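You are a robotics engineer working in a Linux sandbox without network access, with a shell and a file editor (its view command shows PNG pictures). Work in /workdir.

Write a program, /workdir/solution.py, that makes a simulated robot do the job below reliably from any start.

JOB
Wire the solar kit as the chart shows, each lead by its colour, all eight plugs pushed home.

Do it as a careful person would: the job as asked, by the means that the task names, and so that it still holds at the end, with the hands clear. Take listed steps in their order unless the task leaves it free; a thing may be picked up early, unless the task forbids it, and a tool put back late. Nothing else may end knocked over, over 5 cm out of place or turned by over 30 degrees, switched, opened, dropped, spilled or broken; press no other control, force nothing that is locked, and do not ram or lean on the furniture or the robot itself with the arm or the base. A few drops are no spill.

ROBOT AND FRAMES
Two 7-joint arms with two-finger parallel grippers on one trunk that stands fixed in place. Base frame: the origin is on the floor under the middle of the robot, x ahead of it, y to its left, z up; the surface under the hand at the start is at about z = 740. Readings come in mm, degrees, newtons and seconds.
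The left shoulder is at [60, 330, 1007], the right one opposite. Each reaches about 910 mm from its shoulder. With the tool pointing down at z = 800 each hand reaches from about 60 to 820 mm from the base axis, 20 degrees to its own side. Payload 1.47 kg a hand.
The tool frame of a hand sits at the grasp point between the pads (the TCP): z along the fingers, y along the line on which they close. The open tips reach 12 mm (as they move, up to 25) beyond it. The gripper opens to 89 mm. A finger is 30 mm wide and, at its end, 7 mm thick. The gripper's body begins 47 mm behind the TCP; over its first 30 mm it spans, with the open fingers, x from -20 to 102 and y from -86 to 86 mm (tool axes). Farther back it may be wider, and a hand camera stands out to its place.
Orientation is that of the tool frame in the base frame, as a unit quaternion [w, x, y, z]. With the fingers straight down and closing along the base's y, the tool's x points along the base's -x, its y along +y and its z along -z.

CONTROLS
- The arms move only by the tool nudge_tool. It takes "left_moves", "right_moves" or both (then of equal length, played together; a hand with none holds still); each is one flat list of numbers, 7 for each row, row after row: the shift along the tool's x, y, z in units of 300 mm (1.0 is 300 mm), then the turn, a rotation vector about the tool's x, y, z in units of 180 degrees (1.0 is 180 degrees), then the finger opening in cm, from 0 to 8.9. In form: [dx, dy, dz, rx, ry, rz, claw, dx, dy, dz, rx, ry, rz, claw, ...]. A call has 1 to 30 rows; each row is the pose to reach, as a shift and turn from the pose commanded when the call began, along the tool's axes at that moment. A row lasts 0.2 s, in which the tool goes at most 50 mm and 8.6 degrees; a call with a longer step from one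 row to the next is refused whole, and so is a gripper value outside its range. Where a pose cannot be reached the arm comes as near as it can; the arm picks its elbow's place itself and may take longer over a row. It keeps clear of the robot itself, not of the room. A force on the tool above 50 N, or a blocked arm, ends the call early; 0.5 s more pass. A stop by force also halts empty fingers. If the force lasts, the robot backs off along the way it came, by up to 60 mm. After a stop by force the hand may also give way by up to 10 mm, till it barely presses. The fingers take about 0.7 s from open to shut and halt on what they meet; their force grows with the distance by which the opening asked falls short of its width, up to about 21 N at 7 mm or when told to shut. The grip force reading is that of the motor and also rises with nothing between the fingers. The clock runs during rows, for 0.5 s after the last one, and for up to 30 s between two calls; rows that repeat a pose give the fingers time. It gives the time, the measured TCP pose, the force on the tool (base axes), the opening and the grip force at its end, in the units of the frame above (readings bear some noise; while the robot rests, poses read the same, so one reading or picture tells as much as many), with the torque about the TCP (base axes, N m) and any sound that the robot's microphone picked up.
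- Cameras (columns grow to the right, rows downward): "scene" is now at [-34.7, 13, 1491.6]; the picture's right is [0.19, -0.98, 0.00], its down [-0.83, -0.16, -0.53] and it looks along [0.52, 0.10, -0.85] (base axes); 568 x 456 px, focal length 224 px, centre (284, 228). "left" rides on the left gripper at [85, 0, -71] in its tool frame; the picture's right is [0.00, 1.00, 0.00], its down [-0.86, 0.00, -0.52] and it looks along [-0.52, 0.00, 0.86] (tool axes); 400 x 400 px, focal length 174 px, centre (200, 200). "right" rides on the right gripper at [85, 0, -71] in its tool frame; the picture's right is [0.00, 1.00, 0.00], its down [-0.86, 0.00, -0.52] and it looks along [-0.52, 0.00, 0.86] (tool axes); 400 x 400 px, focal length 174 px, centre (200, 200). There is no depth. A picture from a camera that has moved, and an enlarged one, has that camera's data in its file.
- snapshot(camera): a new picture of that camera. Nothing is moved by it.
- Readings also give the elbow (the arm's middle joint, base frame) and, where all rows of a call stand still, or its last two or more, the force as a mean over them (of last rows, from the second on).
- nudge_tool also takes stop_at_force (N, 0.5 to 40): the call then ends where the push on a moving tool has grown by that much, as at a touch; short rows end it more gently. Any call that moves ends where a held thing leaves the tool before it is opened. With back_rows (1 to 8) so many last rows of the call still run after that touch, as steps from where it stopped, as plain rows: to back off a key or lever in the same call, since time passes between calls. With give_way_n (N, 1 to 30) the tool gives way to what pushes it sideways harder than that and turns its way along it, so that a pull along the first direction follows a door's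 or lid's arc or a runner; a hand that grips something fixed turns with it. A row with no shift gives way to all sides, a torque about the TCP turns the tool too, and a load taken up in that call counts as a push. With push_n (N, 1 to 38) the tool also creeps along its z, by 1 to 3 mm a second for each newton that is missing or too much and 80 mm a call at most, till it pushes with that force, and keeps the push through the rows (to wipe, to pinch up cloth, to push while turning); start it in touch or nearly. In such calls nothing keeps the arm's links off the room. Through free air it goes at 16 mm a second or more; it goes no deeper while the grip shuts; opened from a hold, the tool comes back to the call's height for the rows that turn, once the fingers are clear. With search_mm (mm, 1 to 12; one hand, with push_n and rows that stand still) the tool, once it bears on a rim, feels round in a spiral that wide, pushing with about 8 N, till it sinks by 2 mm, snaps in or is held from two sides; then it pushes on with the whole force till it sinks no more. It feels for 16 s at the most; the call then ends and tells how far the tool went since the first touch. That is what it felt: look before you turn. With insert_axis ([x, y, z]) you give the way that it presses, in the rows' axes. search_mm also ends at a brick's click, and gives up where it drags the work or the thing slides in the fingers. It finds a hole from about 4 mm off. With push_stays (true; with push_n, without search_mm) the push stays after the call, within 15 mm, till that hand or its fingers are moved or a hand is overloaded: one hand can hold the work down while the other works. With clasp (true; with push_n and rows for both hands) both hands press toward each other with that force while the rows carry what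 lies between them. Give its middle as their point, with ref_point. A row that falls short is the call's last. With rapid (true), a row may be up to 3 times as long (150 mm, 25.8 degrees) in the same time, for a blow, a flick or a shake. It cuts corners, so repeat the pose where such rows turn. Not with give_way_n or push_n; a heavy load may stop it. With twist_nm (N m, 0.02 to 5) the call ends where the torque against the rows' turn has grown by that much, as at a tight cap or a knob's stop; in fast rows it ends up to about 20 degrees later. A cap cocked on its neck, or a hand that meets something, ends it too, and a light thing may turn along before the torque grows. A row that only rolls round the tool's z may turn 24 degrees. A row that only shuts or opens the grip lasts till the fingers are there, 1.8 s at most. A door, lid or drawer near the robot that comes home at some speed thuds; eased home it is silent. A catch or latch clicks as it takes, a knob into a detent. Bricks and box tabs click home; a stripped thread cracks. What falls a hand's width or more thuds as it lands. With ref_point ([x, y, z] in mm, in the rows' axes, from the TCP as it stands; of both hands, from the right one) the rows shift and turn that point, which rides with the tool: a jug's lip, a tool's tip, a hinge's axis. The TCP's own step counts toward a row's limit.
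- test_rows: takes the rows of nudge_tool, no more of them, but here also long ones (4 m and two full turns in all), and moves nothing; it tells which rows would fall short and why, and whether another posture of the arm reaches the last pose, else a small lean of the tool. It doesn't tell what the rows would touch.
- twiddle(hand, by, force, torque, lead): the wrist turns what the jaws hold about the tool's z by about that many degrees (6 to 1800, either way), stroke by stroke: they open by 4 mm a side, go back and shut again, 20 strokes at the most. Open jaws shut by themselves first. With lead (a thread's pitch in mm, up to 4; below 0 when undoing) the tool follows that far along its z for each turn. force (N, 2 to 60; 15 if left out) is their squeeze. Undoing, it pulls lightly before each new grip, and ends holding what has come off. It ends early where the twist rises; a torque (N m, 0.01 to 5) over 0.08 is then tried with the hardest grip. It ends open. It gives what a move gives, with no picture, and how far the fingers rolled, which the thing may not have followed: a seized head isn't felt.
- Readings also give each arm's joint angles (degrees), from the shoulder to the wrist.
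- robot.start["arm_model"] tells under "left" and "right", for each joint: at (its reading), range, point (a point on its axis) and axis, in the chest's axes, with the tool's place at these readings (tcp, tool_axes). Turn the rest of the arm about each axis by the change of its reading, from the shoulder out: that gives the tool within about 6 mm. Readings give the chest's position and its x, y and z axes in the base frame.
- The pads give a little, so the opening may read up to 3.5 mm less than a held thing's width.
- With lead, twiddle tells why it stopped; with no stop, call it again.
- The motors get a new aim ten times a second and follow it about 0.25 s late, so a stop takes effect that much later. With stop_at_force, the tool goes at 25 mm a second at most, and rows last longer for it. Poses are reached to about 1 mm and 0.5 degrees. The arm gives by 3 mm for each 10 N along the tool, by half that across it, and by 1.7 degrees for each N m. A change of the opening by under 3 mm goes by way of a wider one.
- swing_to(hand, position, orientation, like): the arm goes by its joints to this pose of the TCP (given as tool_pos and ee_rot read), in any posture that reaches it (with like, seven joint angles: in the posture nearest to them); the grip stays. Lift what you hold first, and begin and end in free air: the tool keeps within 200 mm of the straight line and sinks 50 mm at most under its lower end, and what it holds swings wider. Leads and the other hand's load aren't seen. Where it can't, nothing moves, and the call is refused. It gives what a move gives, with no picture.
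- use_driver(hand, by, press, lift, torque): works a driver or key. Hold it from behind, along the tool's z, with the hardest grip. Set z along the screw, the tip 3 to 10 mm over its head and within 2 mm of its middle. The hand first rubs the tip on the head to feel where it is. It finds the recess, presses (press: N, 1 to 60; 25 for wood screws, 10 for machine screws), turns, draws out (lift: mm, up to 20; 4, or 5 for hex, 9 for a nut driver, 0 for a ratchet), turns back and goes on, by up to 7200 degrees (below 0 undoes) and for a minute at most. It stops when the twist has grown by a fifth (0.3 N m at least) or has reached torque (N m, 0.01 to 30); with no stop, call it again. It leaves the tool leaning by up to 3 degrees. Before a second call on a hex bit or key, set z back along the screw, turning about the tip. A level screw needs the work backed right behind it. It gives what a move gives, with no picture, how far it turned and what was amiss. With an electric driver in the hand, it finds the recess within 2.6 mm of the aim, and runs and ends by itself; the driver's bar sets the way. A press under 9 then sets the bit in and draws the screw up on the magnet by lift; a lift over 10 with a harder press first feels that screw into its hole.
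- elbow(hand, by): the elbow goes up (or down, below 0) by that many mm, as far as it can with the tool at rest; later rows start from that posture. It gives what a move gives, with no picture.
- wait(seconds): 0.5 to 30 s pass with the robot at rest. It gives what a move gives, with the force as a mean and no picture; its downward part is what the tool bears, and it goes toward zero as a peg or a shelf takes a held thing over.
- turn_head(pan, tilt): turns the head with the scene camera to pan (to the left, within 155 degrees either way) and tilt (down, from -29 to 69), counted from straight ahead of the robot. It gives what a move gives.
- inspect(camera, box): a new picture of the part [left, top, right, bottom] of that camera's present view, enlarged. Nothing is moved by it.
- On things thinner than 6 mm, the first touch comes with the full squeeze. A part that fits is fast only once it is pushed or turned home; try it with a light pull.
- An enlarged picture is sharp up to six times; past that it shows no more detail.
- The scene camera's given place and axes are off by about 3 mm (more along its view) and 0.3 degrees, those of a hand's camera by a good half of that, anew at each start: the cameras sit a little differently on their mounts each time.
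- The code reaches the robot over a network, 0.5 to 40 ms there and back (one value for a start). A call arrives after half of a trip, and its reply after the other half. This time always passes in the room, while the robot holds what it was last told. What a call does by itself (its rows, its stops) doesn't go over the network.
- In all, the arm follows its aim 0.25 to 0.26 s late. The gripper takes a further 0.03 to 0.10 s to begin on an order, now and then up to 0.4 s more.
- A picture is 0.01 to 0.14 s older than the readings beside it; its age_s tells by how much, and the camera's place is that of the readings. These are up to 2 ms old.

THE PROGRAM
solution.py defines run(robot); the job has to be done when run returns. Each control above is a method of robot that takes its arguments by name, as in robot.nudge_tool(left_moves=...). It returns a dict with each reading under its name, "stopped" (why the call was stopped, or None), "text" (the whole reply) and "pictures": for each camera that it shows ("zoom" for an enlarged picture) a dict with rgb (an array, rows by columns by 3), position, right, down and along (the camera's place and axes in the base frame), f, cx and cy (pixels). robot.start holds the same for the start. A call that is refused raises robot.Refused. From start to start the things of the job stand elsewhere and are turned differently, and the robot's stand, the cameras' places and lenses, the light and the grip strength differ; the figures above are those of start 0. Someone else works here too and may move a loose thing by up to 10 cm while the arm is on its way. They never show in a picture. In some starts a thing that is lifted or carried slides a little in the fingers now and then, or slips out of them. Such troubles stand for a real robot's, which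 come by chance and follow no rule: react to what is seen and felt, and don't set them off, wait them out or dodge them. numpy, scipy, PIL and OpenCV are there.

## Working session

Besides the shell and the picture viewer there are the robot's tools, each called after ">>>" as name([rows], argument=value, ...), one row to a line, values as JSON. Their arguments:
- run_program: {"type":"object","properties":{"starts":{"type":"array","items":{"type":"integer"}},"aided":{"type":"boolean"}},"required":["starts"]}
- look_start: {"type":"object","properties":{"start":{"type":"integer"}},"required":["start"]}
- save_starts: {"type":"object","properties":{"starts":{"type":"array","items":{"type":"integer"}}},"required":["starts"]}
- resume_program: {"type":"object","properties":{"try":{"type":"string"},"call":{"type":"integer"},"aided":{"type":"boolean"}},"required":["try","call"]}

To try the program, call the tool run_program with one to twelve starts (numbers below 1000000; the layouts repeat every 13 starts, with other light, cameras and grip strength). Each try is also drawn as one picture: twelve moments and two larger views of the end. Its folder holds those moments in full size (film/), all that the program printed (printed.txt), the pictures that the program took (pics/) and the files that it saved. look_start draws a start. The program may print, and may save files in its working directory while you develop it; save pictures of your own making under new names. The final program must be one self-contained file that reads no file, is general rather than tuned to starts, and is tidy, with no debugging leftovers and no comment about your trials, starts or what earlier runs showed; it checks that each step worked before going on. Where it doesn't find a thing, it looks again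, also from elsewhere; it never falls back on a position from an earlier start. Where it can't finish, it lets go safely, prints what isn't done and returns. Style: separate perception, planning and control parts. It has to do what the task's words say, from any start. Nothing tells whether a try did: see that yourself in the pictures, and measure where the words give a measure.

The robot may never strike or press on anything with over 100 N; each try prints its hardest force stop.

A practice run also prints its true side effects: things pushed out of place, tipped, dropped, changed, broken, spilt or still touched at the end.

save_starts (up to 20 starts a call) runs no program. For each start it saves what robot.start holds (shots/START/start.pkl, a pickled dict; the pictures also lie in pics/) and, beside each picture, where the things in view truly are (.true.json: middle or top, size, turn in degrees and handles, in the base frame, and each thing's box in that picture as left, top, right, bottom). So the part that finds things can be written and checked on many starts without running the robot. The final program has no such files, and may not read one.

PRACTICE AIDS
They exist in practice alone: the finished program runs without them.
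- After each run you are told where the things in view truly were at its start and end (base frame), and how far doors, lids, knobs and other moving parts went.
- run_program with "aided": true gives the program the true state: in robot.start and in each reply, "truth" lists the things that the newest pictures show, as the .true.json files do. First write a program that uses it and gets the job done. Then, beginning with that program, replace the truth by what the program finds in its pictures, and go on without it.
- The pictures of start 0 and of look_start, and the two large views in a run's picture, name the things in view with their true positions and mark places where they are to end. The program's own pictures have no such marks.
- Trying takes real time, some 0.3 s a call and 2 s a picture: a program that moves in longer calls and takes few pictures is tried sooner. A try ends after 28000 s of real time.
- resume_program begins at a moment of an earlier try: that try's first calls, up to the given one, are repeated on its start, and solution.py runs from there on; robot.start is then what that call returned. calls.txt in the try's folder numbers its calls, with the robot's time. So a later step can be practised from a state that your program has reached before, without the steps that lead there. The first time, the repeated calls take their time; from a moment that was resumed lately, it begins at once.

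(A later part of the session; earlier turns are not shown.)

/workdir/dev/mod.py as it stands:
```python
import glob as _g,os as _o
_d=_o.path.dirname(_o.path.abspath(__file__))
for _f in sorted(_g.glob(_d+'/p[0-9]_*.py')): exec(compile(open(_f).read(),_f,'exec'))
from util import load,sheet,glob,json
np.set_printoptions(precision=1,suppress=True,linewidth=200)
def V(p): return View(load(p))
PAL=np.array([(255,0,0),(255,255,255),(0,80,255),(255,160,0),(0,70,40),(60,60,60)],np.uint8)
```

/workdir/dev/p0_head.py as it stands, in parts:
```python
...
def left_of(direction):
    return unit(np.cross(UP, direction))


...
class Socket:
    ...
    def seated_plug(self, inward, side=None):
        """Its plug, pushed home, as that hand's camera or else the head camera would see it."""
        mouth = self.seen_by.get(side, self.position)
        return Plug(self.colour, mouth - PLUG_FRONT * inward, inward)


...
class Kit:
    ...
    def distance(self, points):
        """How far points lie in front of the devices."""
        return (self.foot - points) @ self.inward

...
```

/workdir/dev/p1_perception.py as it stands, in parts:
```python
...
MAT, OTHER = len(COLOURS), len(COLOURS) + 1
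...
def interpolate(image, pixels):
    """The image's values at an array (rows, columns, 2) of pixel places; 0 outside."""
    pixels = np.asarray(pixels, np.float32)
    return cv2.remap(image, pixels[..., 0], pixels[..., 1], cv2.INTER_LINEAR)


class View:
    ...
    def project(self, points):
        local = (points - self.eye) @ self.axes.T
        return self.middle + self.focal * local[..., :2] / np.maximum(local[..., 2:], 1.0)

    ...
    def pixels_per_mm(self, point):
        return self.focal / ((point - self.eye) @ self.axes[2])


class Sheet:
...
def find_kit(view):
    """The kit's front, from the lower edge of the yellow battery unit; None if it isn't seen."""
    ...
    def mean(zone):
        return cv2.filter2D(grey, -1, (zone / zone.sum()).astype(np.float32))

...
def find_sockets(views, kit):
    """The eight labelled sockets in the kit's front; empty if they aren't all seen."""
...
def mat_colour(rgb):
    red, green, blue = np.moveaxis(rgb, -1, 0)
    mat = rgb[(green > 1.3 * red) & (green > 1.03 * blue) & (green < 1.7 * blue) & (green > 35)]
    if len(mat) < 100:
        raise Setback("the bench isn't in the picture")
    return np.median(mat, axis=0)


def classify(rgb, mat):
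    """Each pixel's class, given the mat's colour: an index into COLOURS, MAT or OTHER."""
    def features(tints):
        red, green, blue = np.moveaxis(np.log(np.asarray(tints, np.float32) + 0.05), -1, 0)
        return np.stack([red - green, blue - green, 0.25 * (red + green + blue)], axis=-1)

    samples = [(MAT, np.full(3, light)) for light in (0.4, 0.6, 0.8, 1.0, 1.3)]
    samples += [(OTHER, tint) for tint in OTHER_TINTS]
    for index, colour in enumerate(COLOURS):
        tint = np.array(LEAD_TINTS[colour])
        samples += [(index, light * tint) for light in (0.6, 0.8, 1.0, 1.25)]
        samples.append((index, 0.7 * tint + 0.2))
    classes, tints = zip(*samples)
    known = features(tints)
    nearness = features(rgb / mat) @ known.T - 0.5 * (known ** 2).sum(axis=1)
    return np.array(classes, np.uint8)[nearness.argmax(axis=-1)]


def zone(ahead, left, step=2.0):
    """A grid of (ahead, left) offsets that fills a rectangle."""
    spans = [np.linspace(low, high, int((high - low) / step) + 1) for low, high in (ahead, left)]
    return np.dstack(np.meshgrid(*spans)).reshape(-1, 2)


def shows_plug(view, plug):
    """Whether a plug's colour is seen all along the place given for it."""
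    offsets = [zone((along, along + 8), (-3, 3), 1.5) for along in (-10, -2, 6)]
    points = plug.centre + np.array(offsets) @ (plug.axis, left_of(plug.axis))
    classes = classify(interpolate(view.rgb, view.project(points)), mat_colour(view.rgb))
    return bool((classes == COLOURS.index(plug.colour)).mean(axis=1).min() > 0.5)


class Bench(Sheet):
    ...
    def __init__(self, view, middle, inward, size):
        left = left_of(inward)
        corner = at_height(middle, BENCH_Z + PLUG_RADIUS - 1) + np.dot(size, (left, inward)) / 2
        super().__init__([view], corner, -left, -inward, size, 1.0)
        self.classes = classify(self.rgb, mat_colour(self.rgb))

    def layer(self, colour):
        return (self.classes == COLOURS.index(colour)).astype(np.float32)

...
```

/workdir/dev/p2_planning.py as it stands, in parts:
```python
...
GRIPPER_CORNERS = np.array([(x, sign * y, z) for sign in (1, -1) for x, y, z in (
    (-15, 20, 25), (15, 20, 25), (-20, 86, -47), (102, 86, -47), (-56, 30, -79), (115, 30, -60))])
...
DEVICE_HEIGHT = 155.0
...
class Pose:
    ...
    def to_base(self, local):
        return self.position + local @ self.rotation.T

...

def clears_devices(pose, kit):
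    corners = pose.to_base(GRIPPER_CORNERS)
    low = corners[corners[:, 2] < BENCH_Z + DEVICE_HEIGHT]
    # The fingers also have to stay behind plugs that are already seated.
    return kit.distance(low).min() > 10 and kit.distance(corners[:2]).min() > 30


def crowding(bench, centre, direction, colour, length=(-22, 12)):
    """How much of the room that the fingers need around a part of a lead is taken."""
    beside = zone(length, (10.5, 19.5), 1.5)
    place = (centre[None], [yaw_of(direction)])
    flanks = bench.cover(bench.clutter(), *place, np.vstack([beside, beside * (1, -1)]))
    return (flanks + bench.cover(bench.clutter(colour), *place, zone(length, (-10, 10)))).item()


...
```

```bash
cd /workdir/dev; wc -l p*.py; python - <<'E'
s=open('p1_perception.py').read()
s=s.replace('''    nearness = features(rgb / mat) @ known.T - 0.5 * (known ** 2).sum(axis=1)
    return np.array(classes, np.uint8)[nearness.argmax(axis=-1)]
''','''    nearness = features(rgb / mat) @ known.T - 0.5 * (known ** 2).sum(axis=1)
    return np.array(classes, np.uint8)[nearness.argmax(axis=-1)]
''')
s=s.replace('''        self.classes = classify(self.rgb, mat_colour(self.rgb))
''','''        mat = mat_colour(self.rgb)
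        self.classes = classify(self.rgb, mat)
        # Where red or orange blurs into the green mat, the mix is a dull grey.
        warm = (self.layer("red") + self.layer("orange")) > 0
        fringe = ndimage.binary_dilation(warm, iterations=3) & ~warm
        self.classes[fringe & (self.rgb[..., 2] < 1.15 * mat[2])] = MAT
''')
open('p1_perception.py','w').write(s)
s=open('p2_planning.py').read()
old=s[s.index("def clears_devices"):s.index("def crowding")]
new='''def clears_devices(pose, kit):
    """Whether a hand at the bench keeps off the devices and the plugs seated in them."""
    corners = pose.to_base(GRIPPER_CORNERS)
    tails = [socket.seated_plug(kit.inward).at(PLUG_TAIL) for socket in kit.sockets if socket.filled]
    return (kit.distance(corners[corners[:, 2] < BENCH_Z + DEVICE_HEIGHT]).min() > 8
            and all(np.linalg.norm((tail - pose.position)[:2]) > 48 for tail in tails))


'''
open('p2_planning.py','w').write(s.replace(old,new))
E
python t1.py; cat > t5.py <<'E'
from mod import *
ims=[]
for s in range(14,26):
    fs=sorted(glob.glob(f'../runs/008_start{s}/pics/*.png'))[3:]
    full,chart,a,b,bench=[V(f) for f in fs]
    kit=find_kit(a);kit.sockets=find_sockets([a,b],kit)
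    k=kit.sockets[6];plug=k.seated_plug(kit.inward)
    out=[]
    for view in (bench,b):
        offsets = [zone((along, along + 8), (-3, 3), 1.5) for along in (-10, -2, 6)]
        points = plug.centre + np.array(offsets) @ (plug.axis, left_of(plug.axis))
        rgb=interpolate(view.rgb, view.project(points));m=mat_colour(view.rgb)
        out+=[(classify(rgb,m)==1).mean(1),np.median(rgb/m,axis=1)[:,2]]
    print(s,*out)
v=V('../runs/007_start0/pics/322_zoom.png');m=mat_colour(v.rgb);print(v.pixels_per_mm(np.array([540,0,782])))
cv2.imwrite('../v.png',cv2.resize(v.rgb[...,::-1].astype(np.uint8),None,fx=2,fy=2))
E
python t5.py
```

```text
  108 p0_head.py
  517 p1_perception.py
  196 p2_planning.py
  472 p3_control.py
 1293 total
14 Sr1w2b3oPrBwCbAo 0 w1:0.00 b2:0.00 bC:0.00 rS:0.00 rP:0.00 oA:0.00 o3:0.00 wB:0.00 [508.2 147.4 746. ] 24
15 Sr1w2b3oPrBwCbAo 0 rP:0.00 rS:0.00 w1:0.00 b2:0.00 wB:0.00 o3:0.00 oA:0.00 bC:0.00 [404.4 354.2 746. ] 24
16 Sr1w2b3oPrBwCbAo 0 rS:0.00 w1:0.00 oA:0.00 b2:0.00 wB:0.00 rP:0.00 o3:0.00 bC:0.00 [400.1 163.8 746. ] 24
17 Sr1w2b3oPrBwCbAo 0 w1:0.00 oA:0.00 o3:0.00 rP:0.00 rS:0.00 wB:0.00 b2:0.00 bC:0.06 [378.6 203.4 746. ] 24
18 Sr1w2b3oPrBwCbAo 1 rS:0.00 w1:0.00 rP:0.00 bC:0.00 b2:0.00 oA:0.00 o3:0.00 wB:0.00 [405.1 350.4 746. ] 24
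19 Sr1w2b3oPrBwCbAo 1 rP:0.00 rS:0.00 w1:0.00 oA:0.00 b2:0.00 bC:0.00 o3:0.00 wB:0.00 [401.2 380.9 746. ] 24
20 Sr1w2b3oPrBwCbAo 0 rS:0.00 w1:0.00 b2:0.00 rP:0.00 bC:0.00 wB:0.00 o3:0.00 oA:0.00 [503.2 178.9 746. ] 24
21 Sr1w2b3oPrBwCbAo 0 w1:0.00 b2:0.00 oA:0.00 rP:0.00 o3:0.00 rS:0.00 wB:0.00 bC:0.02 [413.3 265.6 746. ] 24
22 Sr1w2b3oPrBwCbAo 0 b2:0.00 w1:0.00 rS:0.00 bC:0.00 rP:0.00 oA:0.00 o3:0.00 wB:0.00 [411.3  38.8 746. ] 24
23 Sr1w2b3oPrBwCbAo 0 w1:0.00 wB:0.00 oA:0.00 o3:0.00 rP:0.00 b2:0.00 rS:0.00 bC:0.02 [401.2 182.9 746. ] 24
24 Sr1w2b3oPrBwCbAo 0 wB:0.00 w1:0.00 bC:0.00 oA:0.00 b2:0.00 o3:0.00 rP:0.00 rS:0.00 [406.5  86.3 746. ] 24
25 Sr1w2b3oPrBwCbAo 0 w1:0.00 bC:0.00 o3:0.00 oA:0.00 rP:0.00 b2:0.00 rS:0.00 wB:0.00 [404.1  91.3 746. ] 24
14 [1.  1.  0.3] [1.3 1.4 0.4] [1.  1.  0.4] [1.3 1.5 0.6]
15 [1.  1.  0.5] [1.1 1.3 0.6] [1.  1.  0.5] [1.2 1.4 0.8]
16 [1.  1.  0.5] [1.2 1.4 0.6] [1.  1.  0.5] [1.3 1.5 0.7]
17 [1.  1.  0.5] [1.1 1.3 0.7] [1.  1.  0.4] [1.2 1.4 0.7]
18 [1.  1.  0.5] [1.2 1.4 0.9] [1.  1.  0.5] [1.3 1.5 0.8]
19 [1.  1.  0.5] [1.2 1.5 1. ] [1.  1.  0.5] [1.2 1.5 0.8]
20 [1.  1.  0.5] [1.3 1.5 0.7] [1.  1.  0.4] [1.3 1.4 0.6]
21 [1.  1.  0.4] [1.1 1.3 0.5] [1.  1.  0.4] [1.2 1.4 0.6]
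22 [1.  1.  0.4] [1.1 1.3 0.5] [1.  1.  0.4] [1.2 1.4 0.6]
23 [1.  1.  0.4] [1.1 1.3 0.6] [1.  1.  0.4] [1.2 1.4 0.6]
24 [1.  1.  0.5] [1.1 1.3 0.7] [1.  1.  0.5] [1.2 1.4 0.7]
25 [1.  1.  0.5] [1.2 1.4 0.7] [1.  1.  0.5] [1.3 1.5 0.9]
0.6753916170196731
```

View /workdir/v.png

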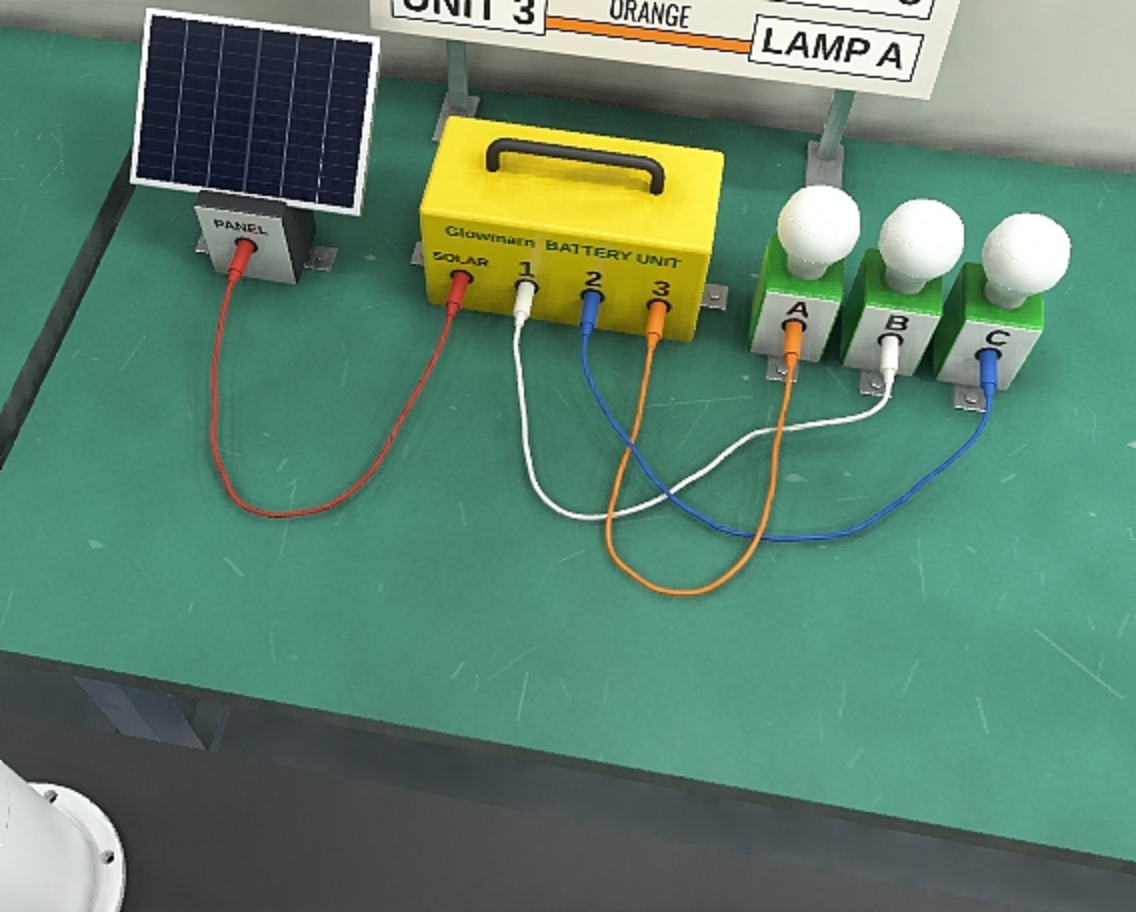

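```bash
cd /workdir/dev; python - <<'E'
s=open('p1_perception.py').read()
s=s.replace('''    """Whether a plug's colour is seen all along the place given for it."""
    offsets = [zone((along, along + 8), (-3, 3), 1.5) for along in (-10, -2, 6)]''','''    """Whether a seated plug's colour is seen all along it, up to where it hides the dark socket."""
    offsets = [zone((along, along + 6), (-3, 3), 1.5) for along in (-10, 0, PLUG_FRONT - 6)]''')
open('p1_perception.py','w').write(s)
E
sed -i 's/(along, along + 8), (-3, 3), 1.5) for along in (-10, -2, 6)/(along, along + 6), (-3, 3), 1.5) for along in (-10, 0, 10)/' t5.py; python t5.py | cut -c1-40; python build.py dbg
```

```text
14 [1. 1. 0.] [1.3 1.5 0.4] [1. 1. 0.] [
15 [1. 1. 0.] [1.1 1.3 0.3] [1.  1.  0.1
16 [1. 1. 0.] [1.2 1.4 0.3] [1.  1.  0.1
17 [1.  1.  0.1] [1.1 1.3 0.3] [1. 1. 0.
18 [1.  1.  0.1] [1.2 1.4 0.4] [1. 1. 0.
19 [1.  1.  0.2] [1.2 1.5 0.5] [1. 1. 0.
20 [1. 1. 0.] [1.3 1.5 0.4] [1. 1. 0.] [
21 [1. 1. 0.] [1.1 1.3 0.3] [1.  1.  0.1
22 [1. 1. 0.] [1.1 1.3 0.3] [1. 1. 0.] [
23 [1. 1. 0.] [1.1 1.3 0.4] [1.  1.  0.1
24 [1. 1. 0.] [1.1 1.3 0.4] [1. 1. 0.] [
25 [1.  1.  0.1] [1.2 1.4 0.4] [1. 1. 0.
0.6753916170196731
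1363 lines
```

>>> run_program(starts=[14,17], aided=true)

```text
start 14: the program ran to its end; ended at 828 s after 631 calls; force stops 0; side effects: none; picture: runs/009_start14/film.png
truly, at the start (base frame, mm): red lead middle [418.0, 349.0, 743.0]; red plug middle [519.0, 437.0, 746.0], turned -69.0 degrees; red plug middle [547.0, 347.0, 746.0], turned -70.0 degrees; white lead middle [466.0, 269.0, 743.0]; white plug middle [598.0, 280.0, 746.0], turned -108.0 degrees; white plug middle [568.0, 184.0, 746.0], turned -108.0 degrees; blue lead middle [452.0, -17.0, 742.0]; blue plug middle [576.0, 27.0, 746.0], turned -92.0 degrees; blue plug middle [572.0, -72.0, 746.0], turned -92.0 degrees; orange lead middle [378.0, -79.0, 743.0]; orange plug middle [498.0, -23.0, 746.0], turned -87.0 degrees; orange plug middle [503.0, -122.0, 746.0], turned -87.0 degrees
truly, at the end (base frame, mm): red lead middle [520.0, 259.0, 760.0]; red plug middle [624.0, 380.0, 782.0], turned -89.0 degrees; red plug middle [624.0, 210.0, 782.0], turned -89.0 degrees; white lead middle [532.0, 51.0, 766.0]; white plug middle [624.0, 160.0, 782.0], turned -91.0 degrees; white plug middle [623.0, -110.0, 783.0], turned -103.0 degrees; blue lead middle [525.0, -36.0, 758.0]; blue plug middle [623.0, 109.0, 781.0], turned -88.0 degrees; blue plug middle [624.0, -179.0, 782.0], turned -91.0 degrees; orange lead middle [579.0, 60.0, 783.0]; orange plug middle [621.0, 59.0, 782.0], turned 87.0 degrees; orange plug middle [624.0, -40.0, 782.0], turned 89.0 degrees; lantern cell middle [433.0, -480.0, 769.0], turned -90.0 degrees; lantern cell middle [433.0, -525.0, 769.0], turned -90.0 degrees; lantern cell middle [433.0, -570.0, 769.0], turned -90.0 degrees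; lamp tower middle [563.0, -490.0, 760.0], turned -90.0 degrees
Setback: the orange plug has slid in the fingers.
Setback: the orange plug has moved.
Setback: the white plug has slid in the fingers.
Setback: there is no room for the fingers at the white plug.
Setback: the orange plug has slid in the fingers.
Setback: there is no room for the fingers at the white plug.
Setback: the left hand stopped: out of reach.
Setback: the white plug has slid in the fingers.
Setback: the white plug has slid in the fingers.
Setback: the orange plug isn't where it was.
Setback: the orange plug isn't where it was.
Setback: the orange plug isn't where it was.
Setback: the orange plug isn't where it was.
Setback: the orange plug has slid in the fingers.
Setback: the white plug isn't where it was.
Setback: the white plug has moved.
All eight plugs are home.
clock 827.6

start 17: the program ran to its end; ended at 475 s after 432 calls; force stops 0; side effects: none; picture: runs/009_start17/film.png
truly, at the start (base frame, mm): red lead middle [316.0, 223.0, 742.0]; red plug middle [453.0, 227.0, 746.0], turned -110.0 degrees; red plug middle [404.0, 122.0, 746.0], turned -111.0 degrees; white lead middle [363.0, 113.0, 743.0]; white plug middle [488.0, 160.0, 746.0], turned -93.0 degrees; white plug middle [484.0, 60.0, 746.0], turned -91.0 degrees; blue lead middle [275.0, 4.0, 743.0]; blue plug middle [339.0, 119.0, 746.0], turned -46.0 degrees; blue plug middle [401.0, 42.0, 746.0], turned -52.0 degrees; orange lead middle [331.0, -176.0, 742.0]; orange plug middle [450.0, -119.0, 746.0], turned -87.0 degrees; orange plug middle [456.0, -219.0, 746.0], turned -87.0 degrees
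truly, at the end (base frame, mm): red lead middle [407.0, 248.0, 760.0]; red plug middle [524.0, 330.0, 782.0], turned -90.0 degrees; red plug middle [523.0, 160.0, 782.0], turned -90.0 degrees; white lead middle [421.0, -22.0, 760.0]; white plug middle [524.0, 110.0, 782.0], turned -90.0 degrees; white plug middle [523.0, -160.0, 782.0], turned -90.0 degrees; blue lead middle [452.0, -90.0, 773.0]; blue plug middle [523.0, -230.0, 783.0], turned -96.0 degrees; blue plug middle [524.0, 60.0, 782.0], turned -89.0 degrees; orange lead middle [417.0, -42.0, 762.0]; orange plug middle [524.0, -90.0, 782.0], turned -90.0 degrees; orange plug middle [524.0, 10.0, 782.0], turned -89.0 degrees; lantern cell middle [333.0, -530.0, 769.0], turned -90.0 degrees; lantern cell middle [333.0, -575.0, 769.0], turned -90.0 degrees; lamp tower middle [463.0, -540.0, 760.0], turned -90.0 degrees; lantern cell middle [333.0, -620.0, 769.0], turned -90.0 degrees
Setback: the orange plug isn't where it was.
Setback: the orange plug isn't where it was.
Setback: the orange plug has slid in the fingers.
Setback: the orange plug has slid in the fingers.
All eight plugs are home.
clock 474.7
```

```bash
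cd /workdir/runs; sed -n 1,75p 009_start17/log.txt | cut -c1-260
```

```text
#1 swing l t1.5 n0 [ 329.6  430.1 1019.4] F [-0.5  1.1  0.8] w 88.9 0.1 J [  51  -64  -44  138  -39   96 -157]  
#2 swing r t3.2 n0 [ 329.9 -399.6 1019.3] F [ 0.5 -0.1  0. ] w 88.7 0.0 J [  53  -63  -42  139  -37   95 -153]  
#3 turn_head 
      truth r [453.0, 227.0, 746.0] y-20.0 t90; r [404.0, 122.0, 746.0] y-21.0 t90; w [488.0, 160.0, 746.0] y-3.0 t90; w [484.0, 60.0, 746.0] y-1.0 t90; b [339.0, 119.0, 746.0] y44.0 t88; b [401.0, 42.0, 746.0] y38.0 t90; o [450.0, -119.0, 746.0] y3.0 t90; o [
#4 snapshot scene
      truth r [453.0, 227.0, 746.0] y-20.0 t90; r [404.0, 122.0, 746.0] y-21.0 t90; w [488.0, 160.0, 746.0] y-3.0 t90; w [484.0, 60.0, 746.0] y-1.0 t90; b [339.0, 119.0, 746.0] y44.0 t88; b [401.0, 42.0, 746.0] y38.0 t90; o [450.0, -119.0, 746.0] y3.0 t90; o [
#5 inspect scene
      truth r [453.0, 227.0, 746.0] y-20.0 t90; r [404.0, 122.0, 746.0] y-21.0 t90; w [488.0, 160.0, 746.0] y-3.0 t90; w [484.0, 60.0, 746.0] y-1.0 t90; b [339.0, 119.0, 746.0] y44.0 t88; b [401.0, 42.0, 746.0] y38.0 t90; o [450.0, -119.0, 746.0] y3.0 t90; o [
#6 inspect scene
      truth r [453.0, 227.0, 746.0] y-20.0 t90; r [404.0, 122.0, 746.0] y-21.0 t90; w [488.0, 160.0, 746.0] y-3.0 t90; w [484.0, 60.0, 746.0] y-1.0 t90; b [339.0, 119.0, 746.0] y44.0 t88; b [401.0, 42.0, 746.0] y38.0 t90; o [450.0, -119.0, 746.0] y3.0 t90; o [
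#7 inspect scene
      truth r [453.0, 227.0, 746.0] y-20.0 t90; r [404.0, 122.0, 746.0] y-21.0 t90; w [488.0, 160.0, 746.0] y-3.0 t90; w [484.0, 60.0, 746.0] y-1.0 t90; b [339.0, 119.0, 746.0] y44.0 t88; b [401.0, 42.0, 746.0] y38.0 t90; o [450.0, -119.0, 746.0] y3.0 t90; o [
>> work [.]
#8 inspect scene
      truth r [453.0, 227.0, 746.0] y-20.0 t90; r [404.0, 122.0, 746.0] y-21.0 t90; w [488.0, 160.0, 746.0] y-3.0 t90; w [484.0, 60.0, 746.0] y-1.0 t90; b [339.0, 119.0, 746.0] y44.0 t88; b [401.0, 42.0, 746.0] y38.0 t90; o [450.0, -119.0, 746.0] y3.0 t90; o [
  filled 
  = open_tasks [., .] -> [Task(Plug(white [489.3 161.3 746. ] yaw 0.0 pitch 0.0) -> 1), Task(Plug(orange [ 454.7 -218.6  746. ] yaw 0.0 pitch 0.0) -> A), Task(Plug(orange [ 450.9 -118.6  746. ] yaw 0.0 pitch 0.0) -> 3), Task(Plug(red [449.4 229.4 746. ] yaw -2
  = can_grasp Plug(white [489.3 161.3 746. ] yaw 0.0 pitch 0.0) True 0.000
#9 test left every row is in reach
>> plug_in [., left, Task(Plug(white [489.3 161.3 746. ] yaw 0.0 pitch 0.0) -> 1)]
#10 nudge l t8.5 n9 [485.2 160.2 863.6] F [-0.1  0.8 -0.6] w 22.4 0.0 J [ 110  -11  -88  140  -36   30 -129]  
#11 inspect left
      truth r [453.0, 227.0, 746.0] y-20.0 t90; r [404.0, 122.0, 746.0] y-21.0 t90; w [488.0, 160.0, 746.0] y-3.0 t90; w [484.0, 60.0, 746.0] y-1.0 t90; b [339.0, 119.0, 746.0] y44.0 t88; b [401.0, 42.0, 746.0] y38.0 t90; o [450.0, -119.0, 746.0] y3.0 t90; o [
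  = triangulate_socket [[.], [541.2 111.4 778.1], [ 1. -0.  0.]] -> None
#12 nudge l t9.8 n4 [485.1  60.8 862. ] F [0.  0.2 0.2] w 22.4 0.1 J [ 150  -19 -113  128  -45   39 -112]  
#13 inspect left
      truth r [453.0, 227.0, 746.0] y-20.0 t90; r [404.0, 122.0, 746.0] y-21.0 t90; w [488.0, 160.0, 746.0] y-3.0 t90; w [484.0, 60.0, 746.0] y-1.0 t90; b [339.0, 119.0, 746.0] y44.0 t88; b [401.0, 42.0, 746.0] y38.0 t90; o [450.0, -119.0, 746.0] y3.0 t90; o [
  = triangulate_socket [[., .], [541.2 111.4 778.1], [ 1. -0.  0.]] -> [537.  111.5 779.4]
#14 nudge l t11.6 n6 [478.  218.4 831.5] F [0.2 0.9 0.2] w 22.4 0.1 J [ 103   -9  -90  147  -37   21 -135]  
#15 inspect left
      truth r [453.0, 227.0, 746.0] y-20.0 t90; r [404.0, 122.0, 746.0] y-21.0 t90; w [488.0, 160.0, 746.0] y-3.0 t90; w [484.0, 60.0, 746.0] y-1.0 t90; b [339.0, 119.0, 746.0] y44.0 t88; b [401.0, 42.0, 746.0] y38.0 t90; o [450.0, -119.0, 746.0] y3.0 t90; o [
  = fit_plug [Plug(white [488.1 162.4 746. ] yaw 0.0 pitch 0.0), [.], .] -> [Plug(white [484.3 162.8 746. ] yaw -2.9 pitch 0.0), [1.000, 1.000, 0.650]]
  = can_grasp Plug(white [484.3 162.8 746. ] yaw -2.9 pitch 0.0) True 0.010
#16 nudge l t13.0 n4 [476.1 163.4 790.1] F [-0.2 -0.7 -0.6] w 22.4 0.0 J [ 143  -18 -125  141  -58   22 -115]  
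#17 inspect left
      truth r [453.0, 227.0, 746.0] y-20.0 t90; r [404.0, 122.0, 746.0] y-21.0 t90; w [488.0, 160.0, 746.0] y-3.0 t90; w [484.0, 60.0, 746.0] y-1.0 t90; b [339.0, 119.0, 746.0] y44.0 t88; b [401.0, 42.0, 746.0] y38.0 t90; o [450.0, -119.0, 746.0] y3.0 t90; o [
  = fit_plug [Plug(white [484.3 162.8 746. ] yaw -2.9 pitch 0.0), [., .], .] -> [Plug(white [486.8 161.6 743.3] yaw -2.6 pitch 0.4), [1.000, 1.000, 0.850]]
#18 nudge l t14.3 n1 [474.7 162.8 770. ] F [-0.3 -0.2 -0.1] w 22.4 0.0 J [ 149  -21 -132  140  -65   21 -109]  
#19 nudge l t15.2 n2 [477.1 161.9 768.7] F [-0.3 -0.4 -0.1] w 22.4 0.1 J [ 150  -22 -132  140  -65   21 -108]  
#20 nudge l t16.1 n2 [476.  163.1 768.8] F [ 0.   1.2 -0.6] w 22.4 0.1 J [ 149  -22 -132  140  -65   21 -108]  
#21 nudge l t17.1 n2 [476.4 161.5 768.7] F [ 0.8 -0.6  0.8] w 22.4 0.0 J [ 150  -22 -132  140  -65   21 -108]  
#22 nudge l t18.2 n2 [476.4 161.5 768.6] F [ 0.4 -0.6 -0.5] w 12.1 27.3 J [ 150  -22 -132  140  -65   21 -108]  
#23 nudge l t20.3 n8 [480.9 110.8 806.6] F [-0.9  0.5 -0.3] w 12.1 27.8 J [ 151  -20 -123  135  -53   29 -110]  
#24 inspect left
      truth r [453.0, 227.0, 746.0] y-20.0 t90; r [404.0, 122.0, 746.0] y-21.0 t90; w [492.0, 111.0, 784.0] y-1.0 t89; w [484.0, 60.0, 746.0] y-1.0 t90; b [339.0, 119.0, 746.0] y44.0 t88; b [401.0, 42.0, 746.0] y38.0 t90; o [450.0, -119.0, 746.0] y3.0 t90; o [
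  = fit_plug [Plug(white [491.  111.4 781.2] yaw -0.1 pitch -0.2), [.], .] -> [Plug(white [491.  112.4 781.1] yaw -0.1 pitch -2.0), [1.000, 0.500, 0.550]]
#25 nudge l t21.6 n4 [499.7 109.9 804.7] F [ 0.4 -0.3 -0.5] w 12.1 27.9 J [ 154  -22 -128  133  -57   28 -108]  
#26 nudge l t22.5 n2 [499.6 110.  804.7] F [ 0.5  0.4 -0.1] w 12.1 27.8 J [ 154  -22 -128  133  -57   28 -108]  
#27 nudge l t23.4 n2 [498.5 110.1 804.7] F [0.6 0.3 0.2] w 12.1 28.8 J [ 154  -22 -128  133  -57   28 -108]  
#28 nudge l t24.4 n2 [499.8 110.2 804. ] F [-0.3 -0.8 -0.1] w 12.1 27.8 J [ 154  -22 -128  132  -58   28 -107]  
#29 nudge l t25.2 n2 [501.1 110.9 804.1] F [-0.9 -0.8  0.1] w 12.1 28.3 J [ 154  -22 -128  132  -58   28 -108]  
#30 nudge l t26.1 n2 [503.  110.4 804.4] F [-1.4  0.9 -1.6] w 12.1 27.7 J [ 154  -23 -128  132  -57   29 -108]  
#31 nudge l t27.1 n2 [503.9 110.3 804.3] F [-3.2  1.3  0.3] w 12.1 28.4 J [ 155  -23 -128  132  -58   29 -108]  
#32 nudge l t27.9 n2 [504.5 110.3 804.4] F [-4.2  0.5 -0.5] w 12.1 28.1 J [ 154  -23 -128  132  -57   29 -108]  
#33 nudge l t28.9 n2 [504.7 110.3 804.4] F [-5.1  0.  -0.6] w 12.1 28.4 J [ 154  -23 -128  131  -57   30 -108]  
#34 nudge l t29.8 n2 [505.9 110.2 804.4] F [-6.2  1.7  0.7] w 12.1 27.7 J [ 154  -24 -128  131  -57   30 -108]  
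#35 nudge l t30.7 n2 [506.3 110.2 804.5] F [-6.6  1.9 -0.4] w 12.1 27.8 J [ 154  -24 -128  131  -57   30 -109]  
#36 nudge l t31.6 n2 [506.9 110.3 804.6] F [-8.9  0.9 -0.1] w 12.1 28.2 J [ 154  -24 -128  131  -57   30 -109]  
#37 nudge l t32.5 n2 [507.5 110.3 805. ] F [-10.6   2.3  -0.6] w 12.1 28.2 J [ 154  -24 -127  131  -56   30 -109]  
#38 nudge l t33.4 n2 [511.3 109.8 805.4] F [-7.8  2.1 -2. ] w 12.1 27.9 J [ 154  -24 -128  130  -57   31 -109]  ['heard: snap']
#39 nudge l t34.3 n2 [511.5 109.9 805.3] F [-8.1  2.8 -0.2] w 12.1 27.5 J [ 154  -24 -128  130  -57   31 -109]  
  = push_in [left, Plug(white [-3.2  1.5 27.2] yaw -179.9 pitch 17.1), [537.  111.5 779.4], [ 1. -0.  0.]] -> True
#40 nudge l t35.4 n3 [511.5 110.  805.5] F [-3.3 -1.2 -0.2] w 12.1 27.7 J [ 154  -25 -128  130  -57   31 -110]  
#41 nudge l t36.5 n2 [511.8 111.2 805.5] F [ 0.2  0.1 -0.1] w 21.6 0.1 J [ 154  -24 -128  130  -57   30 -110]  
#42 nudge l t40.4 n11 [ 333.2  427.3 1021.4] F [ 0.5  0.9 -0.2] w 21.6 0.1 J [  63  -73  -46  136  -45  105 -148]  
#43 swing l t42.1 n0 [ 330.3  430.  1020.5] F [ 0.3  0.4 -0.1] w 21.6 0.1 J [  52  -64  -44  137  -39   97 -157]  
>> work [.]
#44 inspect scene
      truth r [453.0, 227.0, 746.0] y-20.0 t90; r [404.0, 122.0, 746.0] y-21.0 t90; w [524.0, 110.0, 783.0] y0.0 t88; w [484.0, 60.0, 746.0] y-1.0 t90; b [339.0, 119.0, 746.0] y44.0 t88; b [401.0, 42.0, 746.0] y38.0 t90; o [450.0, -119.0, 746.0] y3.0 t90; o [4
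  filled 1
  = open_tasks [., .] -> [Task(Plug(white [485.1  61.3 746. ] yaw 0.0 pitch 0.0) -> B), Task(Plug(orange [ 454.7 -218.6  746. ] yaw 0.0 pitch 0.0) -> A), Task(Plug(orange [ 450.9 -118.6  746. ] yaw 0.0 pitch 0.0) -> 3), Task(Plug(red [449.4 229.4 746. ] yaw -2
  = can_grasp Plug(white [485.1  61.3 746. ] yaw 0.0 pitch 0.0) True 0.000
#45 test right every row is in reach
>> plug_in [., right, Task(Plug(white [485.1  61.3 746. ] yaw 0.0 pitch 0.0) -> B)]
#46 nudge r t45.9 n10 [ 484.  -108.6  865.1] F [-0.1  0.3  0. ] w 21.7 0.1 J [ 100    8  -70  137   -2   26 -147]  
```

View /workdir/runs/009_start14/film.png

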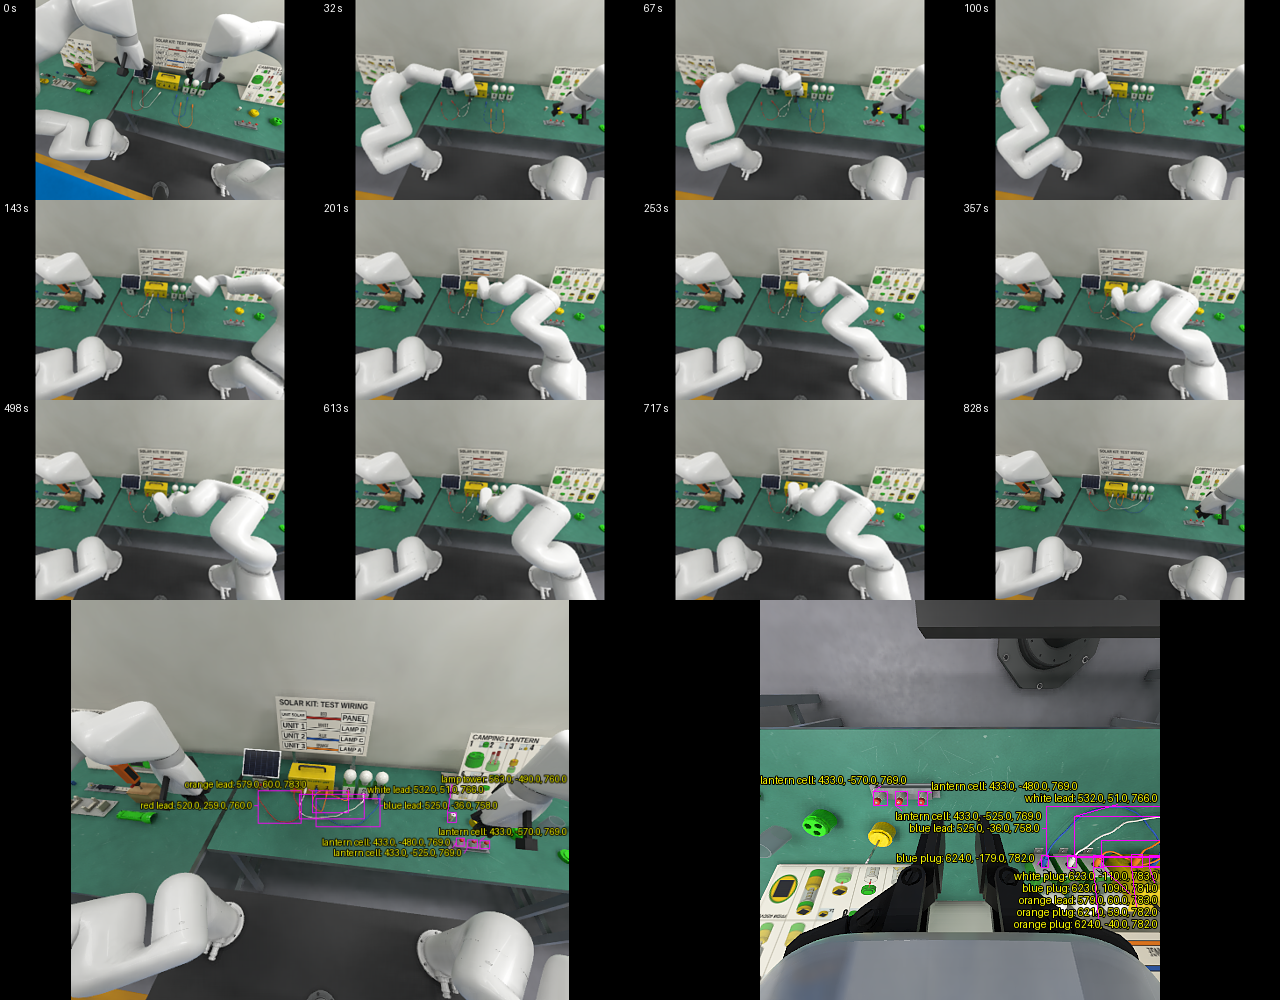

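```bash
cd /workdir/runs; cat > ../dev/lg.sh <<'E'
#!/bin/bash
# lg.sh run from to : compact log between call numbers
awk -v a=$2 -v b=$3 '/^#/{n=substr($1,2)+0} n>=a&&n<=b' /workdir/runs/$1/log.txt | grep -v "^      truth\|open_tasks\|triangulate_socket \[\[\.\]" | sed 's/ J \[[^]]*\]//; s/Plug//g; s/  */ /g; s/\[\., \.\], \.//; s/\[\.\], \.//' | cut -c1-${4:-200}
E
chmod +x ../dev/lg.sh; grep -v "^      truth" 009_start14/log.txt | awk '/^#/{n=$1} /^>> [^w]|^!! [^w]|push_in|pin_is/{print n, $0}' | sed 's/Plug//g; s/  */ /g' | cut -c1-150
```

```text
#9 >> plug_in [., left, Task((white [603. 275.5 746. ] yaw -15.0 pitch 0.0) -> 1)]
#40 = push_in [left, (white [-2.2 1.3 25. ] yaw 179.5 pitch 17.5), [637.7 161.2 780.5], [ 1. 0. -0.]] -> True
#45 >> plug_in [., left, Task((blue [579.5 25.4 746. ] yaw 0.0 pitch 0.0) -> 2)]
#72 = push_in [left, (blue [-2.7 1.2 26.8] yaw 179.6 pitch 16.5), [639.1 111.4 779. ], [ 1. 0. -0.]] -> True
#77 >> plug_in [., left, Task((red [552.9 337.4 746. ] yaw 45.0 pitch 0.0) -> SOLAR)]
#109 = push_in [left, (red [-3.1 1.6 26.3] yaw 179.7 pitch 16.2), [637.8 211.4 780.4], [ 1. 0. -0.]] -> True
#114 >> plug_in [., right, Task((blue [575.7 -76.6 746. ] yaw 0.0 pitch 0.0) -> C)]
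#144 = push_in [right, (blue [-4.2 -0.4 23.7] yaw -179.5 pitch 16.9), [ 635. -180.5 783.1], [ 1. 0. -0.]] -> True
#149 >> plug_in [., left, Task((red [522.7 433.3 746. ] yaw 30.0 pitch 0.0) -> PANEL)]
#177 = push_in [left, (red [-2.1 1.5 26.2] yaw 179.5 pitch 15.2), [637.7 381.1 780.4], [ 1. 0. -0.]] -> True
#182 >> plug_in [., right, Task((orange [505.6 -24.7 746. ] yaw 7.5 pitch 0.0) -> 3)]
#197 >> put_down [., right, Task((orange [505.6 -24.7 746. ] yaw 7.5 pitch 0.0) -> 3)]
#199 !! plug_in the orange plug has slid in the fingers
#203 >> plug_in [., right, Task((orange [519.3 105.3 746. ] yaw 0.0 pitch 0.0) -> 3)]
#207 !! plug_in the orange plug has moved
#210 >> plug_in [., right, Task((orange [519.3 105.3 746. ] yaw 0.0 pitch 0.0) -> 3)]
#238 = push_in [right, (orange [-3.3 -0.8 23.7] yaw 179.8 pitch 16.0), [635.6 59.4 782. ], [ 1. 0. -0.]] -> True
#243 >> tow [., right, Task((white [571.2 177.4 746. ] yaw 0.0 pitch 0.0) -> B), Pose([517.3 174.7 765.4]), 54.000]
#258 >> tow [., right, Task((orange [ 505.8 -124.7 746. ] yaw -30.0 pitch 0.0) -> A), Pose([ 467.7 -102.7 765.4]), 44.000]
#271 >> tow [., right, Task((orange [527.3 117.3 746. ] yaw 75.0 pitch 0.0) -> A), Pose([457.5 10. 765.4]), 134.000]
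#282 >> tow [., right, Task((orange [461.3 125.2 746. ] yaw -15.0 pitch 0.0) -> A), Pose([344.2 162.6 765.4]), 124.000]
#292 >> plug_in [., right, Task((white [519.4 95.3 746. ] yaw 7.5 pitch 0.0) -> B)]
#303 >> put_down [., right, Task((white [519.4 95.3 746. ] yaw 7.5 pitch 0.0) -> B)]
#305 !! plug_in the white plug has slid in the fingers
#309 >> plug_in [., right, Task((white [541.3 141.3 746. ] yaw 7.5 pitch 0.0) -> B)]
#311 !! plug_in there is no room for the fingers at the white plug
#314 >> plug_in [., right, Task((orange [ 369.8 -107. 746. ] yaw -75.0 pitch 0.0) -> A)]
#325 >> put_down [., right, Task((orange [ 369.8 -107. 746. ] yaw -75.0 pitch 0.0) -> A)]
#327 !! plug_in the orange plug has slid in the fingers
#332 >> plug_in [., right, Task((orange [ 495.9 -182.7 746. ] yaw -37.5 pitch 0.0) -> A)]
#357 = push_in [right, (orange [-2.1 -0.5 22.2] yaw 180.0 pitch 17.4), [635.6 -40.3 782. ], [ 1. 0. -0.]] -> True
#363 >> plug_in [., right, Task((white [541.3 141.3 746. ] yaw 7.5 pitch 0.0) -> B)]
#365 !! plug_in there is no room for the fingers at the white plug
#369 >> tow [., left, Task((orange [509.4 63.3 746. ] yaw 45.0 pitch 0.0) -> 3), Pose([473.9 -15.5 765.4]), 89.000]
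#380 !! tow the left hand stopped: out of reach
#385 >> plug_in [., right, Task((white [551.3 139.4 746. ] yaw 0.0 pitch 0.0) -> B)]
#395 >> put_down [., right, Task((white [551.3 139.4 746. ] yaw 0.0 pitch 0.0) -> B)]
#397 !! plug_in the white plug has slid in the fingers
#401 >> plug_in [., right, Task((white [449.5 21.2 746. ] yaw -30.0 pitch 0.0) -> B)]
#411 >> put_down [., right, Task((white [449.5 21.2 746. ] yaw -30.0 pitch 0.0) -> B)]
#413 !! plug_in the white plug has slid in the fingers
#418 >> tow [., right, Task((orange [545.7 -64.7 746. ] yaw 112.5 pitch 0.0) -> 3), Pose([ 507.9 -149.8 765.4]), 124.000]
#431 >> plug_in [., right, Task((orange [445.5 43.2 746. ] yaw 82.5 pitch 0.0) -> 3)]
#433 !! plug_in the orange plug isn't where it was
#436 >> plug_in [., right, Task((orange [445.5 45.2 746. ] yaw 82.5 pitch 0.0) -> 3)]
#438 !! plug_in the orange plug isn't where it was
#441 >> tow [., right, Task((orange [445.5 45.2 746. ] yaw 82.5 pitch 0.0) -> 3), Pose([430.2 7. 765.4]), 44.000]
#450 >> tow [., right, Task((orange [ 513.9 -168.7 746. ] yaw -15.0 pitch 0.0) -> 3), Pose([ 458.1 -149.9 765.4]), 59.000]
#461 >> plug_in [., right, Task((orange [473.4 53.2 746. ] yaw 60.0 pitch 0.0) -> 3)]
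#463 !! plug_in the orange plug isn't where it was
#466 >> plug_in [., right, Task((orange [473.5 51.2 746. ] yaw 67.5 pitch 0.0) -> 3)]
#468 !! plug_in the orange plug isn't where it was
#471 >> tow [., right, Task((orange [473.5 51.2 746. ] yaw 67.5 pitch 0.0) -> 3), Pose([440.9 26.4 765.4]), 49.000]
#482 >> plug_in [., right, Task((orange [ 459.9 -158.8 746. ] yaw -150.0 pitch 0.0) -> 3)]
#492 >> put_down [., right, Task((orange [ 459.9 -158.8 746. ] yaw -150.0 pitch 0.0) -> 3)]
#494 !! plug_in the orange plug has slid in the fingers
#499 >> tow [., right, Task((orange [445.4 75.2 746. ] yaw 75.0 pitch 0.0) -> 3), Pose([427.5 13.8 765.4]), 64.000]
#508 >> plug_in [., right, Task((orange [ 515.9 -172.7 746. ] yaw 15.0 pitch 0.0) -> 3)]
#535 = push_in [right, (orange [-4.9 -0.4 22.6] yaw 179.9 pitch 9.0), [635.6 59.4 782. ], [ 1. 0. -0.]] -> False
#539 = pin_is_caught [right, [ 1. 0. -0.]] -> True
#540 >> secure [., right, Socket(3 [643.4 57.5 778.5] {'right': array([635.6, 59.4, 782. ]), 'left': array([638. , 61.3, 780.2])})]
#546 >> tow [., right, Task((white [519.4 101.3 746. ] yaw 0.0 pitch 0.0) -> B), Pose([462.1 110.1 765.4]), 59.000]
#557 >> plug_in [., right, Task((white [441.4 57.1 746. ] yaw -22.5 pitch 0.0) -> B)]
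#559 !! plug_in the white plug isn't where it was
#562 >> plug_in [., right, Task((white [437.4 57.1 746. ] yaw -22.5 pitch 0.0) -> B)]
#566 !! plug_in the white plug has moved
#569 >> tow [., right, Task((white [435.4 53.1 746. ] yaw -7.5 pitch 0.0) -> B), Pose([394. 65.1 765.4]), 44.000]
#579 >> plug_in [., right, Task((white [505.4 97.3 746. ] yaw 7.5 pitch 0.0) -> B)]
#606 = push_in [right, (white [-3.9 -0.6 23.4] yaw 179.9 pitch 18.1), [ 634.9 -110.5 782.8], [ 1. 0. -0.]] -> True
#611 >> secure [., left, Socket(PANEL [642.8 377.6 778.5] {'left': array([637.7, 381.1, 780.4])})]
#613 >> secure [., left, Socket(SOLAR [643.2 207.8 778.5] {'left': array([637.8, 211.4, 780.4])})]
#615 >> secure [., left, Socket(1 [643.2 157.6 778.5] {'left': array([637.7, 161.2, 780.5])})]
#617 >> secure [., left, Socket(2 [643.3 107.6 778.4] {'left': array([639.1, 111.4, 779. ])})]
#620 >> secure [., right, Socket(3 [643.4 57.5 778.5] {'right': array([635.6, 59.4, 782. ]), 'left': array([638. , 61.3, 780.2])})]
#622 >> secure [., right, Socket(A [643.6 -42.8 778.4] {'right': array([635.6, -40.3, 782. ])})]
#624 >> secure [., right, Socket(B [ 643.8 -113.1 778.4] {'right': array([ 634.9, -110.5, 782.8])})]
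#626 >> secure [., right, Socket(C [ 643.9 -183.4 778.4] {'right': array([ 635. , -180.5, 783.1])})]
```

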